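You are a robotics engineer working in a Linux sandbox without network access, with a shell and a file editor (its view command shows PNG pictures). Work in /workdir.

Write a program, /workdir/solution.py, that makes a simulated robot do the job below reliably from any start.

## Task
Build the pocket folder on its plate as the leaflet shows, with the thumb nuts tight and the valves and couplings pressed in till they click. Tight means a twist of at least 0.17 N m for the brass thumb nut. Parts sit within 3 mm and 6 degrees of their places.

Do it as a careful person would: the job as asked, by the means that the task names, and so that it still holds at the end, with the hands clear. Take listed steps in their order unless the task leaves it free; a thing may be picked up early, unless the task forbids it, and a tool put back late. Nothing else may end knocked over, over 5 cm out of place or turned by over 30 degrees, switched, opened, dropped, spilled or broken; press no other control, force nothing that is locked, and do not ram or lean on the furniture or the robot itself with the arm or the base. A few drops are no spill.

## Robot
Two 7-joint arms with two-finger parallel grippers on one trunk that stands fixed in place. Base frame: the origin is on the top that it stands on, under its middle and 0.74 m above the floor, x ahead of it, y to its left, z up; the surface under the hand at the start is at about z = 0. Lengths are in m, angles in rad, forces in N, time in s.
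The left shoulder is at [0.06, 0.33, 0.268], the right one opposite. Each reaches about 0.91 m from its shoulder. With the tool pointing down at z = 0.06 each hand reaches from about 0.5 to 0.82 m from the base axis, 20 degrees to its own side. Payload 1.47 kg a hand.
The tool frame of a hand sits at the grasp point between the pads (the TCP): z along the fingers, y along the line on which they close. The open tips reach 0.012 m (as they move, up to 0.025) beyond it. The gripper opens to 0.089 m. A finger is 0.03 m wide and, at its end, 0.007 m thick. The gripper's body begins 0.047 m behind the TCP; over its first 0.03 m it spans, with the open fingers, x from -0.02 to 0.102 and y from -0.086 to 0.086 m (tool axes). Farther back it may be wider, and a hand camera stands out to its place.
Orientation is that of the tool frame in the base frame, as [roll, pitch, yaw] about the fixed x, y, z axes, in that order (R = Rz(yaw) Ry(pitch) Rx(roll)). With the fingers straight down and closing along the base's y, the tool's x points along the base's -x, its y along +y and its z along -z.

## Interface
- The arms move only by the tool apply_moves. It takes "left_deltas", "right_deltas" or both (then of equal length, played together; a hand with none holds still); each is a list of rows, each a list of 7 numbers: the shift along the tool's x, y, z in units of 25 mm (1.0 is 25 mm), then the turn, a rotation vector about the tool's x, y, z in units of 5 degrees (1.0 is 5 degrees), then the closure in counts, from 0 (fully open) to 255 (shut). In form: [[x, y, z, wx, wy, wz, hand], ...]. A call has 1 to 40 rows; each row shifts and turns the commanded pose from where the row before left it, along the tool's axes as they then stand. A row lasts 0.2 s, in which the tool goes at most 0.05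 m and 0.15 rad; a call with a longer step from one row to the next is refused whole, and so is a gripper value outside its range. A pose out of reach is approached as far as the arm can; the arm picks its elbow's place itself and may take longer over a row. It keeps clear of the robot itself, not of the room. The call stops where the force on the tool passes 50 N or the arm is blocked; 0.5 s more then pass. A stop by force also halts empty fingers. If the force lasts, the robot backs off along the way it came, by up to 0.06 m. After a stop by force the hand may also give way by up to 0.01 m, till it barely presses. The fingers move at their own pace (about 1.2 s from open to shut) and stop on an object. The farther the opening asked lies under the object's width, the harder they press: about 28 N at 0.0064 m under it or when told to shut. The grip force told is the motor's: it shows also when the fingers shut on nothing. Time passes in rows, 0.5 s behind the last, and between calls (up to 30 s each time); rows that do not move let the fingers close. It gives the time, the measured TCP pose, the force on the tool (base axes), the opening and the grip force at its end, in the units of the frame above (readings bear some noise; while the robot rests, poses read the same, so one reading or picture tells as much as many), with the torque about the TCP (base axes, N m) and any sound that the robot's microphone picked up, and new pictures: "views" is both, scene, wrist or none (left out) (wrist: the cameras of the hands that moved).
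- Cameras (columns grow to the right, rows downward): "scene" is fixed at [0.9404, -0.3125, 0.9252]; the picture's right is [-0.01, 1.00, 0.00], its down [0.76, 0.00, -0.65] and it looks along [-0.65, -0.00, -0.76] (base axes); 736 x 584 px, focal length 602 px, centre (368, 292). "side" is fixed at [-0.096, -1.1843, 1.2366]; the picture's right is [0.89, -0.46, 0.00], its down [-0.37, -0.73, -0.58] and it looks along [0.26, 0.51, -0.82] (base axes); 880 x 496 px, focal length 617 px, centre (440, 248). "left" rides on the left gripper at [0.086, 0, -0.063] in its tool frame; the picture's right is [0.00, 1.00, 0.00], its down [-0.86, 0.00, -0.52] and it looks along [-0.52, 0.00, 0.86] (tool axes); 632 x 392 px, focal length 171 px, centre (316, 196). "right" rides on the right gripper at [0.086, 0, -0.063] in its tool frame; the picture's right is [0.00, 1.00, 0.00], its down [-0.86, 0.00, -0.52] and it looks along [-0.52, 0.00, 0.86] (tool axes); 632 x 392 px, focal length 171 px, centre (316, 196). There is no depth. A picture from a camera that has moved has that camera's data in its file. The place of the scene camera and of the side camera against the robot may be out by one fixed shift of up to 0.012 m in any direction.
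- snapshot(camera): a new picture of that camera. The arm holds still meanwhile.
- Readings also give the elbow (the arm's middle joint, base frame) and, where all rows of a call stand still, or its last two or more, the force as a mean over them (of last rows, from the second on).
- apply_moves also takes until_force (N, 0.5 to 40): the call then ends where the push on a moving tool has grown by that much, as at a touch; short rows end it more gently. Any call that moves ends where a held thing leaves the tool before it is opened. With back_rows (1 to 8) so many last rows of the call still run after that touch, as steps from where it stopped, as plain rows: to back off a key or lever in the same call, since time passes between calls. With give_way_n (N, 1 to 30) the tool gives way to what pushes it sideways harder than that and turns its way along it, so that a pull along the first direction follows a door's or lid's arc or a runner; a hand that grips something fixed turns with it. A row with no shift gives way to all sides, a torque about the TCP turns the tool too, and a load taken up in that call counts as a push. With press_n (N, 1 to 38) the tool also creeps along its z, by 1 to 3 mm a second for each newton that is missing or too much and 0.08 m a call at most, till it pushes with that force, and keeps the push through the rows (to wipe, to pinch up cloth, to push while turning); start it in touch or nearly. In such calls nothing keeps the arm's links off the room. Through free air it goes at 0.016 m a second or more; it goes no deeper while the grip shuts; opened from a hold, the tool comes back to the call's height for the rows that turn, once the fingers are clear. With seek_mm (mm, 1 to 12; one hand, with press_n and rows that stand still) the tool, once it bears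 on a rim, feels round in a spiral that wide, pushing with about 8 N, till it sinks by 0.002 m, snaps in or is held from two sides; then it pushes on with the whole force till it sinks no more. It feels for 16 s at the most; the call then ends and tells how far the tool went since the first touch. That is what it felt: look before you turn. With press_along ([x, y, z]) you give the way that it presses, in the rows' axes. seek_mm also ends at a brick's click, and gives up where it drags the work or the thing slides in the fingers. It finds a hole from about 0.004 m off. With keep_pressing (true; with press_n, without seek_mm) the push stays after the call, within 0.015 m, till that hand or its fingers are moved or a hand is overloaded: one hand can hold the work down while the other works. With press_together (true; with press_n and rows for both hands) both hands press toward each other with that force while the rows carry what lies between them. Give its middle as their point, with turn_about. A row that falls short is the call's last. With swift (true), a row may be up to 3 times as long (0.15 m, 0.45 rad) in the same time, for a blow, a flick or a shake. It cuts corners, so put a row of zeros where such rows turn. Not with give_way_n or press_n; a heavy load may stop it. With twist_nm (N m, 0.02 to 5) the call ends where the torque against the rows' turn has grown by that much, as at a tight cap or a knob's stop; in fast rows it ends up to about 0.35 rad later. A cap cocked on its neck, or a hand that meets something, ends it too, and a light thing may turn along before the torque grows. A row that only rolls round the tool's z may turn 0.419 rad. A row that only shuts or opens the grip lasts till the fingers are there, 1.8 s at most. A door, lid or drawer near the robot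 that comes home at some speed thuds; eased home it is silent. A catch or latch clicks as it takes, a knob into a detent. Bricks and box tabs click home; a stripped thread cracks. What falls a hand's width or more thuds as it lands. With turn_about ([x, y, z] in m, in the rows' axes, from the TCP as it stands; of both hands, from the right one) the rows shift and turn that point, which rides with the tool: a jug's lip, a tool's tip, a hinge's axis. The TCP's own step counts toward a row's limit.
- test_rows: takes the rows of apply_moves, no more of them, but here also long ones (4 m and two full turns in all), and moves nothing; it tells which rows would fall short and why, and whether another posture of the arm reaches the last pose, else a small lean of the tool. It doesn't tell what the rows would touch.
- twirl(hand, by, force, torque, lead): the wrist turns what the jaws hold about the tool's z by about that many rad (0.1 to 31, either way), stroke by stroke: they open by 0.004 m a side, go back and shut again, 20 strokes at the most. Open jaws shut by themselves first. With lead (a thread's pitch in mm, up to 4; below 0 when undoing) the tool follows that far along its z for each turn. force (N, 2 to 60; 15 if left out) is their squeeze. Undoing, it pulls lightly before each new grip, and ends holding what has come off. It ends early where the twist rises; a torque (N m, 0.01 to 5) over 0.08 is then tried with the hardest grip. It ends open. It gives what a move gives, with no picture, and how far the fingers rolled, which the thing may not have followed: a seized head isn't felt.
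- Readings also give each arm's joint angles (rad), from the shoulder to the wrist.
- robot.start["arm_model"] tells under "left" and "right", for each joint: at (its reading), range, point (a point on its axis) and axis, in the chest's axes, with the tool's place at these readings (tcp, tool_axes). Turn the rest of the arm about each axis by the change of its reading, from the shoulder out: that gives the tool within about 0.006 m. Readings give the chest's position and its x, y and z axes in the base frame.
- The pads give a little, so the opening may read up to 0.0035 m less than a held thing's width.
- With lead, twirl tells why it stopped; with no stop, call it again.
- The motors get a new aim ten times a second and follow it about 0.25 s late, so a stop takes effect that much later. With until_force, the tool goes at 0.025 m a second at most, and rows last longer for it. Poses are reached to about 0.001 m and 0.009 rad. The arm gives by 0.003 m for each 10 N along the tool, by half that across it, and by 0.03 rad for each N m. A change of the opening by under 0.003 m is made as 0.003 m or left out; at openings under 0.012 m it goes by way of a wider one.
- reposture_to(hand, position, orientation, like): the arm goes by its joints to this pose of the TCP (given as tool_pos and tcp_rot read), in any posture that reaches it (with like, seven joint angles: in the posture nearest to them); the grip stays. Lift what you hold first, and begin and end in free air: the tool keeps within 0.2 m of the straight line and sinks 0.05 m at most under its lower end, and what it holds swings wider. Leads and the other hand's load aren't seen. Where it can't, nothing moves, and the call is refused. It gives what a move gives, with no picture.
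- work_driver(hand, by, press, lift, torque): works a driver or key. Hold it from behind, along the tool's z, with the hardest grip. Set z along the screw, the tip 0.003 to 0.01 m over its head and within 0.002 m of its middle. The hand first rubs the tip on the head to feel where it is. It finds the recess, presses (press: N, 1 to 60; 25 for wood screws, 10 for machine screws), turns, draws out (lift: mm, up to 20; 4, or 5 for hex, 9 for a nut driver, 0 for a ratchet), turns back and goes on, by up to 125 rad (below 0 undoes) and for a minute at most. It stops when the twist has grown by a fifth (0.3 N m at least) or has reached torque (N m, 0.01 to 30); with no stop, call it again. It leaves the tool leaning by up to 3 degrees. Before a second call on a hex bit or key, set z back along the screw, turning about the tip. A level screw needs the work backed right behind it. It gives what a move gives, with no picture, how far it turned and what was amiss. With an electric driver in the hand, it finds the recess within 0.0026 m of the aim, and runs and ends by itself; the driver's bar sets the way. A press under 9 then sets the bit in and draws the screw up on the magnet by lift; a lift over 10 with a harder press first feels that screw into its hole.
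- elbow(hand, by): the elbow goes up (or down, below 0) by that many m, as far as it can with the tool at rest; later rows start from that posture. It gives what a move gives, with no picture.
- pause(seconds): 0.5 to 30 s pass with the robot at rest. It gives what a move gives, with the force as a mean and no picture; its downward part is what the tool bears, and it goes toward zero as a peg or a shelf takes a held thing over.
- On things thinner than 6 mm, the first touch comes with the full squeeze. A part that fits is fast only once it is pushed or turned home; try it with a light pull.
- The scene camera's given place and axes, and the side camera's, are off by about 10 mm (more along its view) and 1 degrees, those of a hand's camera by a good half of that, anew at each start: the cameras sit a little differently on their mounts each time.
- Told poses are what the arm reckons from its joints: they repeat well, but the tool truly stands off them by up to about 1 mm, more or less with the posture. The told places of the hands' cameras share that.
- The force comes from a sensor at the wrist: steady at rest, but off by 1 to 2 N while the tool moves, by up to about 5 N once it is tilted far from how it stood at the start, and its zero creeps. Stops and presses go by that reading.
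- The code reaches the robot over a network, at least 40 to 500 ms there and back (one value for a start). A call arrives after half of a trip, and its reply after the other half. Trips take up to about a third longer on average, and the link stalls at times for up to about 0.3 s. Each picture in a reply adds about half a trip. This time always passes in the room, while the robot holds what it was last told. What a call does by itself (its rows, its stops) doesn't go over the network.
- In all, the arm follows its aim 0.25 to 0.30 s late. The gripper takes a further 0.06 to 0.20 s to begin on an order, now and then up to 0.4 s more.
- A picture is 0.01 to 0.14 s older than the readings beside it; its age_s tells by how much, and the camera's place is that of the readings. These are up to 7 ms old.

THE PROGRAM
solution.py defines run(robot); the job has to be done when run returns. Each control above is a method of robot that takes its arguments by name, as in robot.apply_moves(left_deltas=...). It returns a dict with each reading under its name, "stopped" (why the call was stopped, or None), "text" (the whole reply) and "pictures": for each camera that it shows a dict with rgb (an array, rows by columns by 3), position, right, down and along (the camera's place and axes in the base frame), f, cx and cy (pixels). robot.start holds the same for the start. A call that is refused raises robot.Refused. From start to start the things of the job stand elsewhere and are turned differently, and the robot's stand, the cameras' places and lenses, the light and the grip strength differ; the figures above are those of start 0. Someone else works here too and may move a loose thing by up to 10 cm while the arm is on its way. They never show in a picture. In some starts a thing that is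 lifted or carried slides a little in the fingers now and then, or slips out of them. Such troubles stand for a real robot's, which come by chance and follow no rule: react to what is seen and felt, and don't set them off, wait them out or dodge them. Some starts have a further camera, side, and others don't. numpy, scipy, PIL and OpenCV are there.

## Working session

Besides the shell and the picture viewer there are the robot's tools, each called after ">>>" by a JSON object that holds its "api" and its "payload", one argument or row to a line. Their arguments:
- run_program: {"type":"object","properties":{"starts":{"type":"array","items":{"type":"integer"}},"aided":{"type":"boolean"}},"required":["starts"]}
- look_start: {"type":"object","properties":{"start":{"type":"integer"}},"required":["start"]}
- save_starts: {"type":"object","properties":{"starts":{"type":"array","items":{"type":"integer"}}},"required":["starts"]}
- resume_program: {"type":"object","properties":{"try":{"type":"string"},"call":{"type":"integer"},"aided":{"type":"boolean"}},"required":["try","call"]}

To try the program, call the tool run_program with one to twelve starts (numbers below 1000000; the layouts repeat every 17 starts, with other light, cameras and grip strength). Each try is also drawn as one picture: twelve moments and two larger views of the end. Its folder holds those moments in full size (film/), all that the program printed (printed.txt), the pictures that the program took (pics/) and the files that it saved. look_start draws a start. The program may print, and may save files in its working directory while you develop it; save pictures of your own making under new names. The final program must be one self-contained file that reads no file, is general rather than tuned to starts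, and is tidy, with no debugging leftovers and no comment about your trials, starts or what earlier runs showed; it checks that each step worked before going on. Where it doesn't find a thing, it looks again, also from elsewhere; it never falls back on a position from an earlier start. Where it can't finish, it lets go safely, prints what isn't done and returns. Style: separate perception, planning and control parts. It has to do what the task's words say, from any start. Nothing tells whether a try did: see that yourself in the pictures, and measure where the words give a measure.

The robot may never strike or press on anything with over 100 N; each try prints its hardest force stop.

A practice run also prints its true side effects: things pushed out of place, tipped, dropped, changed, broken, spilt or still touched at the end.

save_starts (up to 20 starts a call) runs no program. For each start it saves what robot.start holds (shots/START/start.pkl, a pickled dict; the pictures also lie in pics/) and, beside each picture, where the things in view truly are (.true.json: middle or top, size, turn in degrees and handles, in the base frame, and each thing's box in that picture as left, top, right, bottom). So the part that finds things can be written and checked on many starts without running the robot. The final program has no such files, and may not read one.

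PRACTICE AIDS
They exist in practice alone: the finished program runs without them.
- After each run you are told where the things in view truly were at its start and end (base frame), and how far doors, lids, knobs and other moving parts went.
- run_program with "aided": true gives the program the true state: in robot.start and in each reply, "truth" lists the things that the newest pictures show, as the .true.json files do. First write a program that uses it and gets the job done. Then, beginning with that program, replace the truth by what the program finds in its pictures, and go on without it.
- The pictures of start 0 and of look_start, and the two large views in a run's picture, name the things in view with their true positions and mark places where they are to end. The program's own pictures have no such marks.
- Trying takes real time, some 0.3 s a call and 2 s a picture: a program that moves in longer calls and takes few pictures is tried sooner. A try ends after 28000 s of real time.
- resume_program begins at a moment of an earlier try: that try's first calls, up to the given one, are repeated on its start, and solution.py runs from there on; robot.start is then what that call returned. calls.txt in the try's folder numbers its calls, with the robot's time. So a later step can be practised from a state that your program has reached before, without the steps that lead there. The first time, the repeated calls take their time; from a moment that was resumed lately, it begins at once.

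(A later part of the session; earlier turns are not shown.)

```bash
cd /workdir && cat src/f_fitter.py
```

```text
class Fitter:
    """Takes parts up and brings them home; checks each step, and starts over where it fails."""

    TRIES = 14
    SEATED = 2.2 * MM
    THREAD, PITCH, TIGHT = 6 * MM, 1 * MM, 0.25
    MOUTH, DETENT = 3.5 * MM, 4.7 * MM
    NUDGE, HELD_PUSH, FULL_PUSH = 9, 24, 41

    def __init__(self, rig):
        self.rig, self.scene, self.planner = rig, rig.scene, rig.planner

    def fit(self, kind, base, offset):
        """Brings a part of a kind to its seat on a base, and gives it as it sits there."""
        for _ in range(self.TRIES):
            goals = spins(kind, base.pose @ offset)
            move = self._plan(kind, goals)
            known = [thing for thing in self.scene.certain() if thing is not move.thing]
            try:
                if isinstance(move, Shove):
                    self._shove(move)
                    self.rig.retrieve(kind, known)
                elif move.goals is goals:
                    return self._install(self._take(move), base, goals)
                else:
                    self._lay_down(self._take(move), move.goals)
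            except Setback as setback:
                print(f"{kind.name}: {setback}")
                lost = self.clear_hands() or setback
                if isinstance(lost, Lost):
                    self.rig.retrieve(kind, known, lost.guess)
                elif move.thing in self.scene.loose and not move.thing.lies_as_usual:
                    self.rig.retrieve(kind, known, move.thing)
                else:
                    self.rig.look_round()
        raise Hopeless(f"a {kind.name} could not be fitted")

    def _plan(self, kind, goals):
        """The next move; where there is none, it looks for more parts, each time more closely."""
        rig, scene = self.rig, self.scene
        rig.search([kind], rig.last_spot, enough=len(scene.at_hand(kind)))
        for height in (0.24, 0.19, None, None):
            move = self.planner.next_move(scene.sure(kind), goals, rig.postures)
            if move:
                return move
            self.planner.failures.clear()
            scene.forget_seen()
            if len(scene.sure(kind)) == scene.wanted(kind):
                for thing in scene.sure(kind):
                    rig.retrieve(kind, [other for other in scene.certain() if other is not thing], thing)
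            elif height:
                rig.search([kind], rig.last_spot, height=height, enough=len(scene.sure(kind)) + 1)
            else:
                rig.retrieve(kind, scene.certain(), radius=0.4)
        raise Hopeless(f"no {kind.name} was found that can be taken")

    def _go_to(self, thing, station):
        """Brings a hand to the hover over a loose thing, and takes a last look at that."""
        hand = self.rig.use(station.side)
        hand.set_opening(station.approach.opening)
        self.rig.last_spot = thing.middle
        self.rig.arrive(hand, [station])
        if not self.scene.confirm(self.rig.view(hand), thing):
            raise (Setback if thing.lies_as_usual else Lost)("it doesn't lie where it was seen")
        return hand

    def _shove(self, shove):
        """Pushes a thing gently along with the shut fingertips."""
        thing, seen, station = shove.thing, shove.thing.middle, shove.station
        hand = self._go_to(thing, station)
        if length(thing.middle - seen) > 3 * MM:
            raise Setback("it lies otherwise than it seemed")
        self.planner.failures.append((hand.side, station.joints))
        hand.reach(station.approach.pose, until_force=hand.TOUCH)
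        self.scene.forget(thing)
        hand.touch(shift(shove.way) @ station.approach.pose)
        hand.move(shift(HOVER * Z - 0.1 * shove.way) @ hand.aim)
        self.rig.lift(hand)
        self.rig.last_spot = seen + shove.way

    def _take(self, transfer):
        """Picks a thing up, and gives the hand that holds it."""
        thing, grip, station = transfer.thing, transfer.grip, transfer.station
        hand = self._go_to(thing, station)
        approach = approach_to_take(thing, grip, self.scene.obstacles(but=thing))
        if not approach or distance_between(approach.pose, station.approach.pose) > 0.015:
            self.planner.failures += [] if approach else [(hand.side, station.joints)]
            raise Setback("it lies otherwise than it seemed")
        hover = shift(approach.back) @ approach.pose
        hand.set_opening(approach.opening)
        hand.reach(hover)
        try:
            hand.reach(approach.pose, until_force=hand.TOUCH + 2)
            hand.grasp(thing.kind, grip, approach.pose)
        except Setback:
            self.planner.failures.append((hand.side, station.joints))
            hand.set_opening(approach.opening)
            hand.move(hover)
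            raise
        self.scene.loose.remove(thing)
        hand.reach(hover)
        self.rig.lift(hand)
        return hand

    def _bring(self, hand, goals, leeways=(0,)):
        """Carries the held thing to a hover over one of the goals, and gives that goal."""
        for leeway in leeways:
            stations = self.planner.placings(hand.side, hand.held, hand.held_width,
                                             [raised(goal, leeway) for goal in goals], hand.joints)
            if stations:
                return raised(self.rig.arrive(hand, stations).approach.pose @ hand.held.pose, -leeway)
        raise Setback("it can't be brought to its place as it is held")

    def _line_up(self, hand, goal, base=None):
        """Measures the held thing and its base anew, and holds it just over its goal."""
        view, held = self.rig.view(hand), hand.held
        evidence, pose = measure_in_hand(view, held)
        if evidence > 0.7 * held.kind.chance:
            held.pose = pose
        if base in self.scene.fitted:
            others = self.scene.bodies(but=base) + [Body(held.shape, hand.load_pose)]
            pose = measure_seated(view, base, others)
            goal, base.pose = pose @ inverse(base.pose) @ goal, pose
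        grip = Grip(0, inverse(held.pose), hand.held_width)
        started = raised(goal, self.DETENT if held.kind in PLUGS else 0)
        if base and not approaches_to_leave(held.kind, grip, [started], self.scene.obstacles(), -MM):
            raise Setback("it has slid too far in the fingers")
        hand.reach(hand.pose_for(raised(goal, held.kind.entry + 5 * MM if base else 0.015)))
        return goal

    @staticmethod
    def _lower(hand, goal):
        """Lowers the held thing till it touches, and tells how high over its goal it stands."""
        hand.touch(raised(hand.aim, goal[2, 3] - (hand.aim @ hand.held.pose)[2, 3] - 2.5 * MM))
        return hand.load_pose[2, 3] - goal[2, 3]

    def _leave(self, hand):
        hand.let_go(hand.held_width + RELEASE)
        hand.move(raised(hand.aim, HOVER))

    def _lay_down(self, hand, goals):
        kind = hand.held.kind
        goal = self._line_up(hand, self._bring(hand, goals, (0, DROP, 2 * DROP, 3 * DROP)))
        self._lower(hand, goal)
        left = Thing(kind, unspun(kind, goal))
        thing = Thing(kind, settled(left, self.scene.floors))
        self.scene.adopt(thing)
        self._leave(hand)
        shows = left.lies_as_usual and self.scene.confirm(self.rig.view(hand), thing)
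        self.rig.lift(hand, max(TRAVEL_HEIGHT, thing.top + 0.02))
        if not shows:
            raise Lost("it has been laid down and must be looked at anew", thing)

    def _install(self, hand, base, goals):
        kind = hand.held.kind
        goal = self._bring(hand, goals)
        for attempt in range(2 if kind in PLUGS else 3):
            goal = self._line_up(hand, goal, base)
            if self._find_hole(hand, goal) if kind in PLUGS else self._find_pins(hand, goal, attempt):
                break
            hand.move(hand.pose_for(raised(goal, hand.load_pose[2, 3] - goal[2, 3] + 3 * MM)))
            hand.reach(hand.pose_for(raised(goal, kind.entry + 0.02)))
        else:
            raise Setback("it doesn't go into its place")
        thing = Thing(kind, goal)
        if kind in PLUGS:
            self._plug_in(hand, thing)
        else:
            self._leave(hand)
            self._verify(hand, Thing(kind, raised(goal, self.THREAD)) if kind is NUT else thing)
            self.scene.fitted.append(thing)
        return thing

    def _find_pins(self, hand, goal, attempt):
        """Brings the held thing down onto its pins; tells whether it went there."""
        kind = hand.held.kind
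        home = self.SEATED + (self.THREAD if kind is NUT else 0)
        height = self._lower(hand, goal)
        for _ in range(2):
            if home < height < kind.entry + 3 * MM:
                hand.feel_round((3 + attempt) * MM)
                height = self._lower(hand, goal)
        return height < home

    def _find_hole(self, hand, goal):
        """Tries the held plug at its hole and close round it; tells whether its stem went in."""
        entry = hand.held.kind.entry
        ring = circle(1.6 * MM, corners=6)[[3, 0, 2, 4, 1, 5]]
        for x, y in np.vstack([(0, 0), ring, 2 * ring[:2]]):
            hand.reach(hand.pose_for(shift((x, y, entry + 4 * MM)) @ goal))
            if self._lower(hand, goal) > entry + 3 * MM:
                return False
            if hand.load_pose[2, 3] - goal[2, 3] > entry - self.MOUTH:
                hand.push(self.NUDGE, hand.pose_for(raised(goal, self.DETENT))[2, 3])
            if hand.load_pose[2, 3] - goal[2, 3] < entry - self.MOUTH:
                return True
        return False

    def _plug_in(self, hand, plug):
        """Pushes a plug home as it is held, or where the grip is too weak for that, from above."""
        self.scene.fitted.append(plug)
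        try:
            clicked = hand.push(self.HELD_PUSH, hand.pose_for(raised(plug.pose, -MM))[2, 3])
        except Lost:
            clicked = False
        self._leave(hand)
        self.rig.lift(hand)
        used = []
        for _ in range(0 if clicked else 5):
            try:
                if self._press_home(plug, used):
                    return
            except Lost:
                self.scene.fitted.remove(plug)
                raise
            except Setback as setback:
                print(f"{plug.kind.name}: {setback}")
        if not clicked:
            raise Hopeless(f"a {plug.kind.name} stands in its hole but doesn't click")

    def _press_home(self, plug, used):
        """Takes a plug that stands in its hole by the neck and pushes; tells whether it is home.

        The fingers set it straight as they shut, so they come from another side each time.
        """
        kind, opening = plug.kind, 32 * MM
        height = kind.shoulder + tip_reach(kind.neck) - tip_reach(opening)
        self.rig.lift(self.rig.hands[self.rig.active])
        stations = self.planner.overheads(plug, height, opening, self.rig.postures)
        if not stations:
            raise Hopeless(f"no hand can press the {kind.name} in")
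        stations.sort(key=lambda station: station.cost + 3 * sum(
            (station.approach.pose[:3, 1] @ axis) ** 2 for axis in used[-1:]))
        hand = self.rig.use(stations[0].side)
        hand.set_opening(opening)
        home = self.rig.arrive(hand, [each for each in stations if each.side == hand.side]).approach.pose
        used.append(home[:3, 1])
        try:
            for height in (self.DETENT + 2 * MM, kind.entry):
                hand.set_opening(opening)
                hand.reach(raised(home, height), until_force=hand.TOUCH)
                if hand.shut_on(kind.neck) < kind.neck + 2 * MM:
                    break
            if hand.opening < kind.neck - 4 * MM:
                raise Lost("it doesn't stand in its hole")
            clicked = hand.push(self.FULL_PUSH, home[2, 3] - 1.5 * MM)
            return clicked or -MM < hand.pose[2, 3] - home[2, 3] < 2.2 * MM
        finally:
            hand.set_opening(opening)
            hand.move(raised(home, HOVER))

    def _verify(self, hand, thing):
        """Makes sure with a picture, or with a second one from above, that a thing sits in place."""
        rivals = [raised(thing.pose, height) for height in (5 * MM, thing.kind.entry)]
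        rivals.append(thing.pose @ turn(Z, np.pi))
        view = self.rig.view(hand)
        self.rig.lift(hand)
        if not stands_at(view, thing, self.scene.bodies(), rivals):
            view = self.rig.look_at(thing.middle, 0.16)
            if view and not stands_at(view, thing, self.scene.bodies(), rivals):
                raise Lost("it doesn't show in its place", thing)

    def tighten(self, nut):
        """Screws down a nut that sits on its stud."""
        top = self.THREAD
        for _ in range(4):
            try:
                options = self.planner.turnings(nut, self.rig.postures)
                if not options:
                    raise Hopeless("no hand can turn the nut")
                station, roll = options[0]
                hand = self.rig.use(station.side)
                hand.set_opening(station.approach.opening)
                self.rig.arrive(hand, [station])
                top = self._turn_till_tight(hand, station.approach, roll, top)
                hand.move(raised(hand.aim, HOVER))
                return self._verify(hand, nut)
            except Setback as setback:
                print(f"thumb nut: {setback}")
                self.planner.failures += [(station.side, station.joints)] * 2
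                self.clear_hands()
        raise Hopeless("a thumb nut could not be tightened")

    def _turn_till_tight(self, hand, approach, roll, top):
        """Turns stroke by stroke, following the thread down, till the twist has risen twice."""
        def pose(angle, height):
            return raised(approach.pose, height) @ turn(Z, angle)

        hand.reach(pose(0, top), until_force=hand.TOUCH + 2)
        stops, fall = 0, self.PITCH * roll / np.pi
        for _ in range(int(2 * self.THREAD / fall)):
            hand.roll(pose(-roll, top))
            if distance_between(hand.pose, pose(-roll, top)) > 1.5 * MM:
                hand.reach(pose(-roll, top))
            hand.squeeze(NUT_WIDTH)
            top = max(top - fall, 0)
            stops = 0 if hand.roll(pose(roll, top), twist_nm=self.TIGHT) else stops + 1
            hand.set_opening(approach.opening)
            if stops == 2:
                return top
        raise Setback("it doesn't come up tight")

    def clear_hands(self):
        """Lays down what is held and lifts the hands clear; gives the loss if that goes wrong."""
        self.rig.last_spot = place_of(self.rig.hands[self.rig.active].pose)
        for hand in self.rig.hands.values():
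            try:
                self.rig.lift(hand)
                if hand.held:
                    self._put_away(hand)
            except Lost as lost:
                print(lost)
                self.rig.last_spot = place_of(hand.pose)
                self.clear_hands()
                return lost
        return None

    def _put_away(self, hand):
        """Lays the held thing in the open, as usual if it can; else it is set down where it is."""
        kind = hand.held.kind
        for down in [kind.down] + kind.ends + kind.likely_faces:
            for places in self.planner.resting_places(kind, down):
                try:
                    return self._lay_down(hand, [place @ rest for place in places for rest in kind.rests(down)])
                except Lost:
                    raise
                except Setback:
                    self.rig.lift(hand)
        hand.touch(raised(hand.aim, -Body(kind.shape, hand.load_pose).floor))
        guess = Thing(kind, hand.load_pose)
        self._leave(hand)
        raise Lost(f"the {kind.name} had to be set down where it was", guess)
```

```bash
cd /workdir && ls runs/033_start94/pics | wc -l && ls runs/033_start94/pics | sed -n 1,12p && grep snapshot runs/033_start94/calls.txt | awk '{printf "%s(%ds) ",$1,$2}' | cut -c1-1500; ls runs/033_start94/film; cat dev/rl.py
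```

```text
582
000_left.json
000_left.png
000_right.json
000_right.png
000_scene.json
000_scene.png
000_side.json
000_side.png
005_left.json
005_left.png
010_left.json
010_left.png
4(5s) 8(12s) 11(18s) 14(21s) 17(25s) 20(33s) 26(45s) 29(48s) 32(52s) 35(56s) 38(60s) 41(86s) 51(109s) 55(116s) 65(137s) 70(151s) 73(157s) 78(169s) 81(174s) 84(180s) 87(185s) 90(193s) 93(200s) 99(212s) 107(227s) 112(234s) 119(246s) 132(267s) 137(274s) 143(283s) 155(301s) 160(308s) 166(316s) 175(334s) 179(339s) 182(344s) 185(347s) 189(359s) 197(374s) 202(381s) 211(399s) 224(425s) 227(431s) 276(510s) 292(537s) 301(560s) 310(577s) 315(583s) 323(600s) 331(614s) 339(628s) 349(643s) 367(672s) 372(677s) 378(683s) 387(698s) 392(703s) 400(720s) 408(737s) 421(764s) 427(778s) 430(781s) 434(787s) 445(818s) 455(835s) 463(852s) 471(868s) 479(881s) 484(890s) 493(907s) 505(931s) 508(935s) 511(939s) 515(946s) 522(967s) 530(981s) 535(990s) 540(1000s) 548(1014s) 553(1021s) 627(1177s) 632(1184s) 640(1198s) 645(1204s) 719(1358s) 725(1368s) 733(1382s) 738(1388s) 812(1546s) 817(1555s) 829(1574s) 834(1580s) 908(1734s) 918(1758s) 928(1778s) 933(1784s) 950(1812s) 958(1827s) 988(1879s) 995(1891s) 998(1895s) 1001(1900s) 1007(1912s) 1010(1918s) 1013(1921s) 1016(1925s) 1019(1928s) 1022(1933s) 1026(1943s) 1030(1949s) 1039(1968s) 1042(1973s) 1045(1978s) 1050(1988s) 1053(1991s) 1056(1995s) 1059(2004s) 1065(2017s) 1070(2025s) 1073(2029s) 1076(2035s) 1089(2062s) 1092(2068s) 1095(2072s) 1098(2076s) 1101(2079s) 1104(2084s) 1108(2093s) 1112(2099s) 1115(2103s) 1118(2108s) 1121(2113s) 1126(2122s) 1129(2126s) 1132(2132s) 1147(2159s) 1150(2162s) 1153(2166s) 1157(2181s) 1166(2198s) 1171(2205s) 1178(2219s) 1186(2234s) 1
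00_0s.png
01_99s.png
02_173s.png
03_348s.png
04_663s.png
05_909s.png
06_1248s.png
07_1534s.png
08_2095s.png
09_2858s.png
10_3169s.png
11_3573s.png
# loads run logs
exec(open('/workdir/dev/data.py').read())
KN={k.name:k for k in KINDS}
def rundir(n,s=None): return sorted(glob.glob('/workdir/runs/%03d_start%s'%(n,'*' if s is None else s)))[0]
def runlog(d):
    L=pickle.load(open(d+'/log.pkl','rb')); V=[]
    for r in L['views']:
        if r['picture']['rgb'].ndim<3: r['picture']['rgb']=cv2.imdecode(r['picture']['rgb'],1)
        v=View(r['picture'],r['tool'],r['opening'],r['balls'],L['end']['corr'][r['side']]); v.__dict__.update(side=r['side'],tag=r['tag'],call=r['call'],held=r['held'],state=r['state'],truth=r.get('truth'),joints=r.get('joints')); V.append(v)
    return L,V
def scene_of(L,st):
    arms={s:Linkage(s,L['start']) for s in SIDES}; sc=Scene([a.shoulder for a in arms.values()])
    sc.plate=Body(PLATE,st['plate']); sc.leaflet=Body(LEAFLET,st['leaflet'])
    sc.loose=[Thing(KN[n],*r) for n,*r in st['loose']]; sc.fitted=[Thing(KN[n],T) for n,T in st['fitted']]; sc.ground=list(st['ground'])
    for t in sc.loose: t.inspected=True
    return sc,arms
```

```bash
cd /workdir && ls runs/033_start94/pics/*.png | xargs -n1 basename | awk -F_ '$1>=310 && $1<=570' | tr '\n' ' '; cat > dev/mont.py <<'E'
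import sys,glob,os,cv2,numpy as np
d,a,b=sys.argv[1],int(sys.argv[2]),int(sys.argv[3]); cols=int(sys.argv[4]) if len(sys.argv)>4 else 4
fs=sorted((int(os.path.basename(f).split('_')[0]),f) for f in glob.glob(d+'/pics/*.png'))
ims=[]
for n,f in fs:
    if a<=n<=b:
        im=cv2.imread(f)[60:392,116:516].copy(); cv2.putText(im,os.path.basename(f)[:-4],(4,16),0,0.6,(0,255,255),2); ims.append(im)
while len(ims)%cols: ims.append(ims[0]*0)
cv2.imwrite('/tmp/m.png',np.vstack([np.hstack(ims[i:i+cols]) for i in range(0,len(ims),cols)]))
E
python dev/mont.py runs/033_start94 345 470
```

```text
370_left.png 395_left.png 404_right.png 414_right.png 419_right.png 428_left.png 436_left.png 444_left.png 455_right.png 475_right.png 480_right.png 486_right.png 495_right.png 501_right.png 509_left.png 518_right.png 531_left.png 538_left.png 541_left.png 545_left.png 557_right.png 568_right.png 
```

View /tmp/m.png

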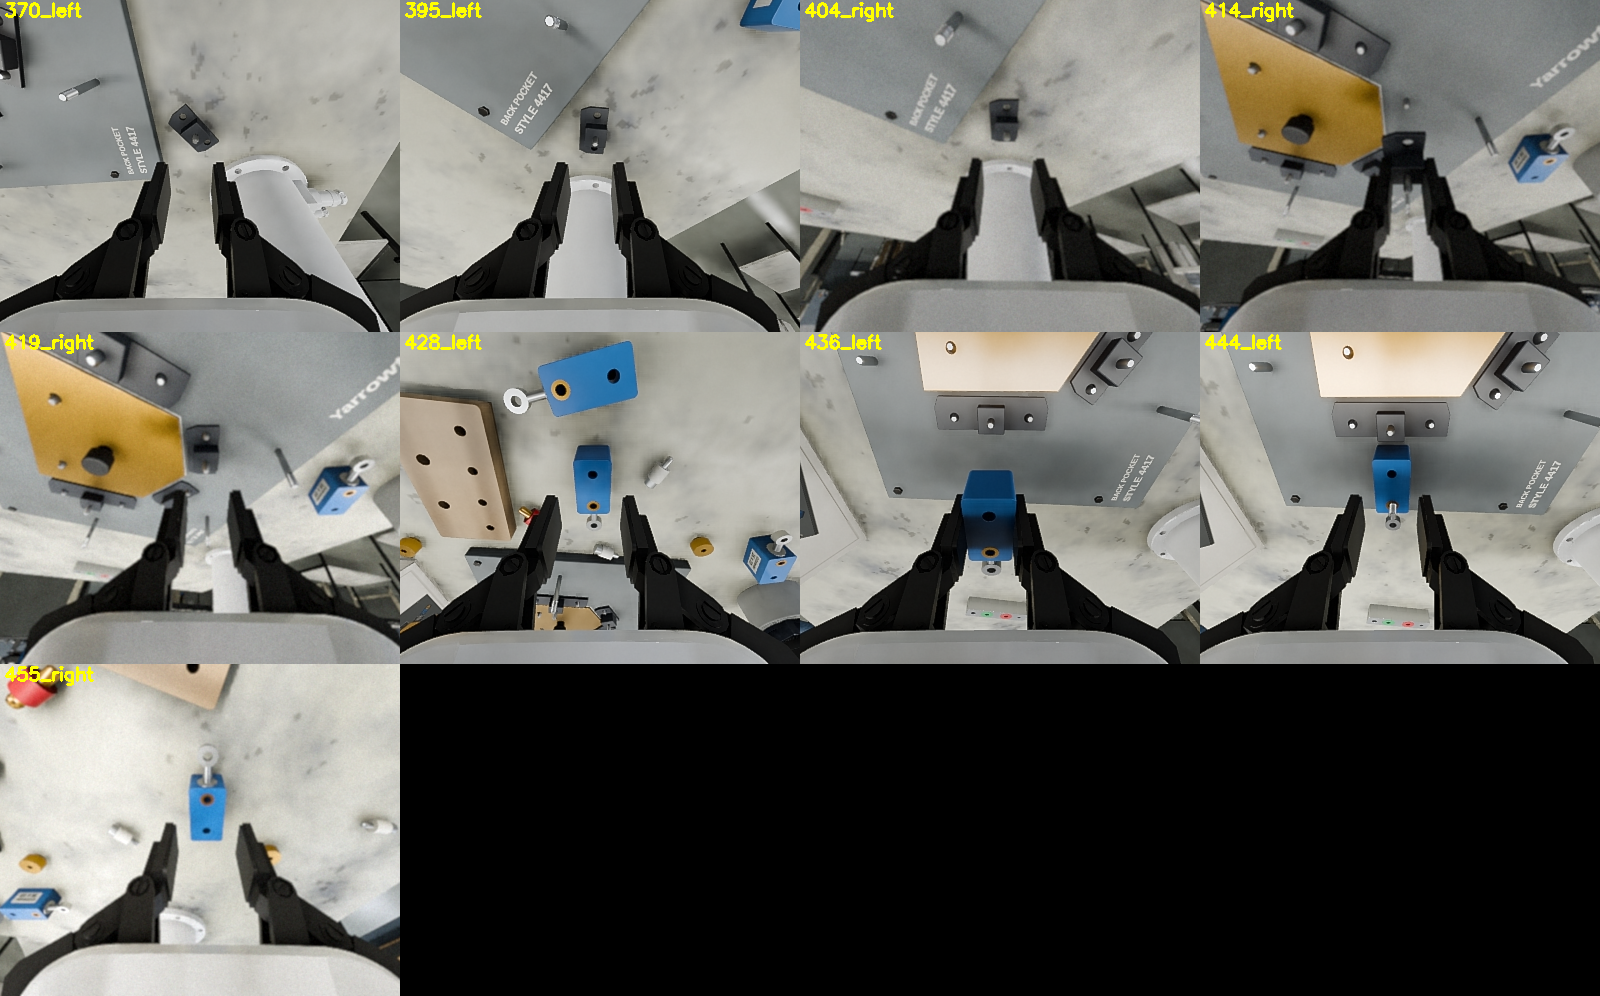

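```bash
cd /workdir && cat src/c2_things.py src/c3_scene.py
```

```text
# For each tone: its strength in a colour, the size of its patches, and the least that counts.
TONES = {
    "blue": (lambda r, g, b: (b - r) / (r + g + b + 0.3), 34 * MM, 0.1),
    "red": (lambda r, g, b: (r - g - np.abs(g - b)) / (r + g + b + 0.3), 18 * MM, 0.05),
    "green": (lambda r, g, b: (g - np.maximum(r, b)) / (r + g + b + 0.3), 18 * MM, 0.04),
    "wood": (lambda r, g, b: np.minimum((r - b) / (r + g + b + 0.3), 0.1), 90 * MM, 0.04),
    "dark": (lambda r, g, b: -np.log(np.maximum(r, np.maximum(g, b)) + 0.2), 28 * MM, 0.2),
    "brass": (lambda r, g, b: (np.minimum(r, g) - b) / (r + g + b + 0.3), 24 * MM, 0.04),
    "light": (lambda r, g, b: np.log((r + g + b) / 3 + 0.1), 13 * MM, 0.035),
}


def patches(colours, known, grid, tone, explained=False):
    """The middles of the patches of a tone in a picture from above, the strongest first."""
    strength, size, least = TONES[tone]
    cells = size / grid.cell
    image = cv2.GaussianBlur(strength(*np.moveaxis(colours, 2, 0)).astype(np.float32), None, 0.7)
    image[~known] = strength(1.0, 1.0, 1.0)
    image = cv2.morphologyEx(image, cv2.MORPH_TOPHAT, np.ones((int(cells) * 2 + 1,) * 2))
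    image = cv2.GaussianBlur(image * (known > explained), None, cells / 3.2)
    peaks = (image == ndimage.maximum_filter(image, int(cells / 2) * 2 + 1)) & (image > least) & known
    return grid.points[peaks][np.argsort(-image[peaks])].astype(float)


def search_steps(view, kind, spot, reach):
    """The coarseness at which to search for a thing at a spot, and the shifts to be tried."""
    pixel = view.pixel_size(spot)
    level = int(np.clip(np.log2(kind.shape.radius / pixel / 12), 0, 2))
    step = pixel * 2 ** level
    count = np.ceil(reach / step)
    return lattice(*[np.arange(-count, count + 1) * step] * 2), level


def yaws_of(kind, down, step=7.5 * DEG):
    return [0.0] if kind.is_round and abs(down[2]) > 0.99 else np.arange(0, 2 * np.pi, step)


def guesses(view, kind, spot, down, floor=0.0, slack=7 * MM):
    """The likeliest poses of a thing whose anchor shows at a spot, with one of its directions down."""
    shifts, level = search_steps(view, kind, spot, max(slack, 0.65 * length(kind.core - kind.anchor).max()))
    rest = kind.resting(down)
    height = floor + carry(rest, kind.anchor)[2]
    x, y, _ = spot + (view.eye - spot) * (height - spot[2]) / (view.eye[2] - spot[2])
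    poses = [planar(x, y, yaw, floor) @ rest for yaw in yaws_of(kind, down)]
    scores = search(view, kind.shape, poses, shifts, level)
    best = scores.max(1)
    tops = np.flatnonzero((best == ndimage.maximum_filter1d(best, 7, mode="wrap"))
                          & (best > max(0.27, 0.75 * best.max())))
    return [shift(shifts[scores[i].argmax()]) @ poses[i] for i in tops[np.argsort(-best[tops])][:3]]


def is_bare(colours):
    """Which of these colours may be the table's."""
    return (colours.min(-1) > 0.6) & (colours.min(-1) > 0.85 * colours.max(-1))


def stands_out(view, thing, tone, others):
    """Whether a thing's core has the tone and what lies round it has not."""
    outward = np.c_[circle(1, corners=16), np.zeros(16)]
    corners = carry(thing.pose, thing.shape.corners)
    drop = (view.eye[2] - corners[:, 2].min() - MM) / (view.eye[2] - corners[:, 2:])
    shadow = view.eye + (corners - view.eye) * drop
    ring = shadow[(outward @ shadow.T).argmax(1)] + 5 * MM * outward
    along = np.r_[0, np.cumsum(length(np.roll(ring, -1, 0) - ring))]
    ring = np.column_stack([np.interp(np.arange(32) / 32 * along[-1], along[:-1], column,
                                      period=along[-1]) for column in ring.T])
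    ring = ring[view.shows(ring)]
    for other in others:
        ring = ring[~other.hides(view.eye, ring)]
    core = carry(thing.pose, thing.kind.core)
    core = core[view.shows(core)]
    if len(ring) < 8 or len(core) < 4:
        return False
    around, inside = view.colours_at(ring), view.colours_at(core)
    strength, _, least = TONES[tone]
    own = np.percentile(strength(*inside.T), 30)
    return (own > max(np.median(strength(*around.T)), strength(0.8, 0.8, 0.8)) + 0.7 * least
            and own > np.percentile(strength(*around.T), 85) and is_bare(around).mean() > 0.5)


def lying_play(kind, pose):
    """How a thing may be off on the table; a round one that stands has no turn to be found."""
    return ON_TABLE * (1, 1, 1, 1, 1, 1e-3 if kind.is_round and abs(pose[2, 2]) > 0.9 else 1)


def end_over_end(plug, pose):
    """The pose of a plug whose body is in the same place, with the stem at its other end."""
    return pose @ shift((0, 0, 2 * plug.anchor[2])) @ turn(X, np.pi)


def right_way_round(view, plug, pose, others):
    """A plug's pose or its reverse.  A valve is judged by the edges that only one of the two shows."""
    def merit(pose, rival):
        outline = Outline(view, plug.shape, pose, others)
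        if plug is not VALVE:
            return outline.evidence()
        beyond = view.eye + 1.5 * (carry(pose, outline.local) - view.eye)
        own = ~Body(plug.shape, rival).hides(view.eye, beyond, view.pixel_size(place_of(pose)) / 2)
        weights = outline.weights[own]
        return np.sqrt(outline.snap(1).contrasts[own]) @ weights / (weights.sum() + 1e-9)

    reverse = fit([view], plug.shape, end_over_end(plug, pose), others=others)
    return pose if merit(pose, reverse) >= merit(reverse, pose) else reverse


def by_its_rings(views, kind, pose):
    """The same pose; for the manifold its reverse where that has the red ring in the right place."""
    def redness(pose):
        return np.mean([TONES["red"][0](*view.colours_at(carry(pose, kind.core)).T) for view in views])

    reverse = pose @ turn(Z, np.pi)
    return reverse if kind is MANIFOLD and redness(reverse) > redness(pose) + 0.05 else pose


def recognise(view, kind, poses, tones, others):
    """The thing that shows at one of the poses, or None."""
    if not poses:
        return None
    evidence, pose = best_fit(view, kind.shape, poses, freedom=lying_play(kind, poses[0]),
                              others=others)
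    if kind in PLUGS and evidence > kind.chance:
        pose = right_way_round(view, kind, pose, others)
    outline = Outline(view, kind.shape, pose, others)
    thing = Thing(kind, pose, evidence, view.pixel_size(carry(pose, kind.anchor)),
                  outline.weights.sum() * (evidence - kind.chance))
    if kind in PLUGS and abs(unit(view.eye - thing.middle) @ pose[:3, 2]) > 0.55:
        thing.inspected = False
    if evidence > kind.chance and outline.share > 0.55 \
            and any(stands_out(view, thing, tone, others) for tone in tones):
        return thing
    return None


def covers(eye, body, thing):
    """Whether a body takes the place of a thing's core, as seen from the eye."""
    return body.hides(eye, carry(thing.pose, thing.kind.core)).sum() >= 2


def detect(view, fixtures, low=TableGrid.LOW, high=TableGrid.HIGH):
    """The loose things that a view shows within a rectangle of the table."""
    grid = TableGrid(2 * MM, 10 * MM, low, high)
    colours, known = view.from_above(grid)
    table = cv2.blur((is_bare(colours) & known).astype(np.float32), (75, 75)) \
        > 0.3 * cv2.blur(known.astype(np.float32), (75, 75))
    found = []
    for tone in TONES:
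        spots = patches(colours, known & table, grid, tone)
        spots = spots[(view.pixel_size(spots) < 3.2 * MM) & (view.slant(spots) < 58 * DEG)]
        others = fixtures + [thing for thing in found if thing.evidence > thing.kind.chance + 0.12]
        for body in others:
            spots = spots[~body.hides(view.eye, spots - 3 * MM * Z, 1.5 * MM)]
        for spot, kind in itertools.product(spots[:10], KINDS):
            if tone in kind.tones:
                thing = recognise(view, kind, guesses(view, kind, spot, kind.down), [tone], others)
                found += [thing] if thing else []
    kept = []
    for thing in sorted(found, key=lambda thing: -thing.support):
        if not any(covers(view.eye, body, thing) for body in kept + fixtures) \
                and not any(covers(view.eye, thing, other) for other in kept):
            kept.append(thing)
    return kept


def measure_in_hand(view, held):
    """The pose of a held thing in the tool's frame; it may have slid or swung between the pads.

    A picture doesn't tell how far off a small round thing is, so that may only slide along its axis.
    """
    small = held.kind.is_round
    axes = shift(carry(held.pose, held.kind.centre) * small) @ turn(Y, np.arctan2(*held.pose[[0, 2], 2]))

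    def refined(start, along, swing):
        freedom = np.array([0.1 if small else along, 0.2, along, 0.2, swing, 0.4]) * (MM, MM, MM, DEG, DEG, DEG)
        pose = fit([view], held.shape, view.tool @ start, freedom, view.tool @ axes)
        swung = length(np.cross(pose[:3, 2], (view.tool @ held.pose)[:3, 2]))
        return Outline(view, held.shape, pose).evidence() - 0.4 * swung * small, inverse(view.tool) @ pose

    slips = [(0, 0, 0), (0, 4, 0), (0, -4, 0), (0, 8, 0), (0, 0, 12), (0, 0, -12), (4, 0, 0), (-4, 0, 0)]
    starts = [axes @ shift((x * MM, 0, z * MM)) @ turn(Y, swing * DEG) @ inverse(axes) @ held.pose
              for x, z, swing in slips if not (x and small)]
    if held.kind in PLUGS:
        starts.append(end_over_end(held.kind, held.pose))
    evidence, pose = refined(held.pose, 0.4, 0.5)
    best, slid = max((refined(start, 3, 8) for start in starts), key=lambda pair: pair[0])
    return (best, slid) if best > evidence + 0.06 else (evidence, pose)


def measure_seated(view, body, others):
    """The pose of a body that sits on its pins, where it has a little play."""
    play = np.array([0.7 * MM, 0.7 * MM, 0.1 * MM, 0.05 * DEG, 0.05 * DEG, 0.7 * DEG])
    return fit([view], body.shape, body.pose, play, others=others, reaches=(2.5, 1.5))


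def stands_at(view, thing, others, rivals):
    """Whether a view bears out a thing's pose, and not one of the rival poses much better."""
    evidences = [Outline(view, thing.shape, measure_seated(view, Body(thing.shape, pose), others),
                         others).evidence() for pose in [thing.pose] + rivals]
    return evidences[0] > max(0.7 * thing.kind.chance, max(evidences) - 0.06)


class Scene:
    """What is known of the table: the fixtures, the loose parts and the fitted ones."""

    SURE = 6
    HALF_TABLE = (0.42, 0.68)

    def __init__(self, feet):
        self.feet = [Body(FOOT, planar(x, y, 0)) for x, y, _ in feet]
        self.feet.append(Body(MAST_FOOT, np.eye(4)))
        self.plate = self.leaflet = None
        self.loose, self.fitted, self.suspects = [], [], []
        self.ground = [place_of(foot.pose)[:2] for foot in self.feet]
        self.grid = TableGrid(0.04, 0.007)
        self.unseen = np.ones(self.grid.points.shape[:2], bool)

    @property
    def fixtures(self):
        return self.feet + [body for body in (self.plate, self.leaflet) if body] + self.fitted

    @property
    def floors(self):
        return [self.plate] + self.sure(RACK)

    def bodies(self, but=None):
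        return [body for body in self.fixtures + self.loose if body is not but]

    def obstacles(self, but=None):
        room = [Body(SURROUNDINGS, self.plate.pose)] if self.plate else []
        return Boxes.joined([body.boxes for body in self.bodies(but) + self.suspects + room])

    def wanted(self, kind):
        return kind.count - sum(thing.kind is kind for thing in self.fitted)

    def at_hand(self, kind):
        """The loose things of a kind that are best borne out, no more than there can be."""
        things = [thing for thing in self.loose if thing.kind is kind]
        return sorted(things, key=lambda thing: -thing.support)[:self.wanted(kind)]

    def is_sure(self, thing):
        """Whether a thing is borne out well; a plug must have been seen from close by."""
        if thing.kind in PLUGS:
            return thing.inspected and thing.support > 5 * self.SURE
        return thing.support > self.SURE

    def sure(self, kind):
        return [thing for thing in self.at_hand(kind) if self.is_sure(thing)]

    def certain(self):
        return [thing for kind in KINDS for thing in self.at_hand(kind) if thing.support > self.SURE]

    def forget(self, thing):
        self.loose = [other for other in self.loose if other is not thing]

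    def adopt(self, thing):
        """Takes in a thing that is known for certain, in place of what seemed to lie there."""
        core = lambda body: carry(body.pose, body.kind.core)
        self.loose = [other for other in self.loose if thing.boxes.distances(core(other)).min() > 0
                      and other.boxes.distances(core(thing)).min() > 0] + [thing]
        thing.inspected, thing.support = True, max(thing.support, 10 * self.SURE)

    def observe(self, view, around=None, reach=0.16):
        """Brings the loose things up to date with a view, or with its part round a point."""
        low, high = (TableGrid.LOW, TableGrid.HIGH) if around is None \
            else (around[:2] - reach, around[:2] + reach)
        amiss = [thing for thing in self.loose if not thing.lies_as_usual]
        found = detect(view, self.fixtures + amiss, low, high)
        for old in list(self.loose):
            if old in amiss or not ((old.middle[:2] > low).all() and (old.middle[:2] < high).all()):
                continue
            new = next((new for new in found if new.kind is old.kind
                        and length(new.middle - old.middle) < 15 * MM), None)
            if new:
                found.remove(new)
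                self._merge(old, new)
            else:
                self._check(view, old)
        for new in found:
            rivals = [old for old in self.loose
                      if covers(view.eye, old, new) or covers(view.eye, new, old)]
            if all(new.support > old.support for old in rivals):
                self.loose = [old for old in self.loose if old not in rivals] + [new]
        solid = Boxes.joined([thing.boxes for thing in self.loose if thing.support > 10 * self.SURE])
        self.loose = [thing for thing in self.loose if thing.support > 5 * self.SURE
                      or thing.boxes.gaps(solid, MM).min() > -MM]
        self.ground += [thing.middle[:2] for thing in self.loose if thing.support > 3 * self.SURE]
        if around is None:
            self._note_seen(view)

    def confirm(self, view, thing):
        """Measures a thing anew in a close view; tells whether it shows where it should."""
        self.observe(view, thing.middle)
        if thing not in self.loose:
            return False
        evidence, pose = best_fit(view, thing.shape, [thing.pose], others=self.bodies(but=thing),
                                  freedom=lying_play(thing.kind, thing.pose))
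        if evidence < thing.kind.chance * (1 if thing.lies_as_usual else 0.75):
            self.forget(thing)
            return False
        thing.pose = by_its_rings([view], thing.kind, pose)
        thing.pixel = min(thing.pixel, view.pixel_size(thing.middle))
        return True

    @staticmethod
    def _merge(old, new):
        moved = length(new.middle - old.middle) > 3 * new.pixel + 2 * MM
        sharper = new.pixel < 1.2 * old.pixel and new.inspected >= old.inspected
        if sharper or (moved and new.support > 2 * Scene.SURE):
            old.pose, old.evidence, old.pixel = new.pose, new.evidence, new.pixel
            old.inspected = new.inspected or (old.inspected and not moved)
        old.support += new.support

    def _check(self, view, old):
        """Looks whether a thing is still there, and forgets it if it plainly isn't."""
        others = self.bodies(but=old)
        outline = Outline(view, old.shape, old.pose, others)
        pixel = view.pixel_size(old.middle)
        if outline.share < 0.7 or pixel > max(1.6 * MM, old.pixel) \
                or view.slant(old.middle) > 52 * DEG:
            return
        new = recognise(view, old.kind, [old.pose], old.kind.tones, others)
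        if new:
            self._merge(old, new)
        elif outline.evidence() < 0.4 * old.kind.chance and pixel < max(1.2 * old.pixel, 1.25 * MM) \
                or pixel < 0.6 * old.pixel:
            self.loose.remove(old)
        else:
            old.support = old.support / 2 - 2
            if old.support < 0:
                self.loose.remove(old)

    def is_open_table(self, point):
        """Whether a point lies within the arms' reach and clear of the robot's own feet."""
        gaps = Boxes.joined([foot.boxes for foot in self.feet]).distances(point[None])
        return gaps.min() > 0.015 and min(length(point - foot.middle) for foot in self.feet) < 0.72

    def forget_seen(self):
        self.unseen[:] = True

    def _note_seen(self, view):
        points = self.grid.points.reshape(-1, 3).astype(float)
        seen = view.shows(points) & (view.pixel_size(points) < 1.8 * MM) \
            & (view.slant(points) < 52 * DEG)
        for body in self.feet + [self.leaflet]:
            seen &= ~body.hides(view.eye, points)
        self.unseen &= ~seen.reshape(self.unseen.shape)

    def next_spot(self, centre, radius, side_sign):
        """Where most of the table round a centre is still unseen, or None."""
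        points = self.grid.points
        away = length(points[..., :2] - centre[:2])
        behind = carry(inverse(self.leaflet.pose), points)
        on_table = (np.abs(carry(inverse(self.plate.pose), points))[..., :2] < self.HALF_TABLE).all(-1)
        likely = on_table * np.exp(-(away / radius) ** 2) \
            * ((behind[..., 0] < 0) | (np.abs(behind[..., 1]) > 0.22))
        gain = ndimage.gaussian_filter(likely * self.unseen, 2.5, mode="constant") * self.unseen
        if gain.max() < 0.02:
            return None
        gain[points[..., 1] * side_sign < -0.1] *= 0.3
        spot = points.reshape(-1, 3)[gain.argmax()].astype(float)
        self.unseen &= length(points - spot) > 0.09
        return spot

    def free_spots(self, but=None):
        """Places on the table with the free room round each."""
        points = self.grid.points.reshape(-1, 3).astype(float)
        ground = np.vstack(self.ground + [carry(self.plate.pose, PLATE.corners)[:, :2]])
        points = points[Delaunay(ground).find_simplex(points[:, :2]) >= 0]
        return points * (1, 1, 0), self.obstacles(but).distances(points).min(0)
```

```bash
cd /workdir && grep -n "CYLINDER\|def cylinder" -A14 src/b_models.py | sed -n 1,90p; grep -n "class Kind" -A50 src/b_models.py
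```

```text
49:BAR_OFFSET, CYLINDER_SPAN = 21, 66
50-
51-
52-def _fold_frames():
53-    """For each folded edge of the pocket a frame at its middle, with y pointing outward."""
54-    frames = []
55-    for a, b in zip(POCKET, POCKET[1:]):
56-        frames.append(planar(*(a + b) / 2 * MM, heading(a - b), PLATE_TOP * MM))
57-    return frames
58-
59-
60-TEMPLATE_SEAT = planar(KNOB_X * MM, 0, 0, PLATE_TOP * MM)
61-BAR_SEATS = [fold @ shift((0, BAR_OFFSET * MM, 0)) for fold in _fold_frames()]
62:CYLINDER_SEATS = [seat @ planar(0, CYLINDER_SPAN * MM, -90 * DEG) for seat in BAR_SEATS]
63-BAR_HOLES = (32, 20, 20, 32)
64-MANIFOLD_SEAT = planar(124 * MM, 0, -90 * DEG, PLATE_TOP * MM)
65-NUT_SEAT = shift((0, 0, 30 * MM))
66-VALVE_SEAT = shift((33 * MM, 0, 30 * MM))
67-RED_SEAT, GREEN_SEAT = shift((-20 * MM, 0, 22 * MM)), shift((20 * MM, 0, 22 * MM))
68-
69-
70-UNDERSIDE = turn(X, np.pi)
71-
72-
73-def _plate():
74-    shape = Shape(4).prism(rectangle(-149, 149, -184, 184), 0, PLATE_TOP, rims=(0, 0))
75-    shape.mark(mirrored([(88.2, 66.25), (-20.2, 60.2), (-50.35, 0)]), PLATE_TOP, 2, painted=True)
76-    pins = [((64, y), 3, 9) for y in (36, -36)] + [((124, 48), 3, 15), ((124, -48), 4.5, 15)]
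--
79:    pins += [(place_of(seat)[:2] / MM, 3, 41) for seat in CYLINDER_SEATS]
80-    for centre, radius, height in pins:
81-        shape.prism(circle(radius, centre, 8), PLATE_TOP, PLATE_TOP + height, weight=0)
82-    return shape.done()
83-
84-
85-def _template():
86-    shape = Shape(3).prism(POCKET - (KNOB_X, 0), 0, 2, rims=(0, 0))
87-    shape.lathe([(7, 2), (7, 10)], rims=(0, 0), weight=0.5)
88-    shape.lathe([(11, 10), (11, 23), (9.5, 24.5)], rims=(0, 0))
89-    for y in (36, -36):
90-        shape.mark(circle(3.6, (64 - KNOB_X, y), 12), 2, 0.5)
91-    return shape.done()
92-
93-
--
109:    shape.lathe([(8, 16.5), (8, 23.3)], (CYLINDER_SPAN, 0), rims=(0, 0.5), weight=0.6)
110:    shape.mark(circle(3.6, (CYLINDER_SPAN, 0), 16), 23.3, 0.6)
111:    shape.mark(circle(3.6, (CYLINDER_SPAN, 0), 16), -16.5, 0.6, at=UNDERSIDE)
112-    for hole in (circle(3.6, corners=16), circle(3.25, (33, 0), 16)):
113-        shape.mark(hole, 30).mark(hole, 0, at=UNDERSIDE)
114-    for side in (1, -1):
115-        shape.mark(rectangle(-2.5, 32.5, 7 * side, 22 * side), 15, 0.6, at=turn(X, side * 90 * DEG))
116-    return shape.mark(circle(5.75, (33, 0)), 30).done()
117-
118-
119-def _nut():
120-    shape = Shape(2).lathe([(7, 0), (7, 4)], rims=(0.5, 0.5))
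121-    shape.lathe([(12.5, 4), (12.5, 14)], corners=32, rims=(0, 0.5))
122-    hole = circle(2.8, corners=16)
123-    return shape.mark(hole, 14).mark(hole, 0, at=UNDERSIDE).done()
124-
125-
--
299:CYLINDER = Kind("cylinder", 4, _cylinder(), ["blue"], _row((-7, 0, 22), (37, 0, 22)),
300-                [Site((17, 0, 20), Y, 30, 22, 9, 15)],
301-                [Handle(Y, 30, (-11, 0, 0), (41, 0, 30)), Handle(Z, 30, (-12, -14, 15), (42, 14, 15))],
302-                entry=41, ends=[-X])
303-NUT = Kind("thumb nut", 4, _nut(), ["brass", "light"], _ring(8, 0, 12),
304-           _all_round(9, 23.5, 2, 5.5, 7), _diameters(23.5, 4, 14) + [Handle(Z, 14, (-5, -5, 7), (5, 5, 7))],
305-           entry=11, ends=[X], is_round=True)
306-VALVE = PlugKind("valve", 4, _valve(), "light", 7, 15.7, 10.8)
307-MANIFOLD = Kind("manifold", 1, _manifold(), ["red"], _ring(8.5, -20, 22),
308-                [Site((0, 0, 13), Y, 30, 25, 7, 9)],
309-                [Handle(Y, 30, (-59, 0, 0), (59, 0, 22)), Handle(Z, 22, (-61, -14, 11), (61, 14, 11))],
310-                entry=15, ends=[X, -X])
311-RED_COUPLING, GREEN_COUPLING = (PlugKind(f"{tone} coupling", 1, _coupling(), tone, 8.7, 19.8, 9.4)
312-                                for tone in ("red", "green"))
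313-PLUGS = [VALVE, RED_COUPLING, GREEN_COUPLING]
314:KINDS = [RACK, TEMPLATE, LONG_BAR, SHORT_BAR, CYLINDER, NUT, MANIFOLD] + PLUGS
315-
316-
317-class Body:
318-    """A shape at a pose."""
319-
320-    def __init__(self, shape, pose):
321-        self.shape, self.pose = shape, pose
322-
323-    @property
324-    def middle(self):
325-        return carry(self.pose, self.shape.middle)
211:class Kind:
212-    """What the things of one kind share.
213-
214-    tones: the colours that give it away; they show at the core points (mm).
215-    entry: how far above its seat it first meets a pin or a hole (mm).
216-    down: its direction that points down as it usually lies on the table.
217-    ends: other such directions, on which it can be stood on the way to being turned over.
218-    chance: the evidence that clutter may give for it.
219-    proof: the evidence that leaves no doubt when it is sought in any pose in close views.
220-    """
221-
222-    def __init__(self, name, count, shape, tones, core, sites=(), handles=(), entry=0, down=-Z,
223-                 ends=(), is_round=False, chance=0.5):
224-        self.name, self.count, self.shape, self.tones = name, count, shape, tones
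225-        self.core, self.sites, self.handles = np.array(core) * MM, sites, handles
226-        self.entry, self.down, self.ends = entry * MM, down, list(ends)
227-        self.is_round, self.chance, self.proof = is_round, chance, 0.18 + 0.8 * chance
228-        self.anchor = self.core.mean(0)
229-        self.centre = np.average(shape.boxes.poses[:, :3, 3], 0, shape.boxes.halves.prod(1))
230-        self.faces = [-Z, X, Z] if is_round else [-Z, X, Z, -X, Y, -Y]
231-        self.likely_faces = [face for face in self.faces if np.ptp(shape.corners @ face) < 32 * MM]
232-
233-    def resting(self, down):
234-        """The pose in which it touches the table with a direction down and its anchor at the origin."""
235-        pose = turn_onto(down, -Z)
236-        x, y, _ = carry(pose, self.anchor)
237-        return shift((-x, -y, -carry(pose, self.shape.corners)[:, 2].min())) @ pose
238-
239-    def rests(self, down):
240-        """The poses in which it rests so; a round thing on its side may be spun anyhow."""
241-        spun = np.arange(0, 360, 30 if self.is_round and abs(down[2]) < 0.5 else 360) * DEG
242-        return [self.resting(down) @ turn(Z, angle) for angle in spun]
243-
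244-    def slants(self):
245-        """The directions that may point down when it leans on something."""
246-        if self.is_round:
247-            return [turn(Y, -angle)[:3, :3] @ -Z for angle in np.arange(0, 181, 22.5) * DEG]
248-        steps = itertools.product((0, 0.45, -0.45, 1, -1), repeat=3)
249-        return [unit(step) for step in steps if np.abs(step).max() == 1 and np.abs(step).min() < 1
250-                and np.abs(step).sum() < 2.1]
251-
252-
253-def _row(start, end):
254-    return np.linspace(start, end, 6)
255-
256-
257-def _ring(radius, x, z):
258-    return np.c_[circle(radius, (x, 0), 6), np.full(6, z)]
259-
260-
261-def _all_round(height, *sizes):
```

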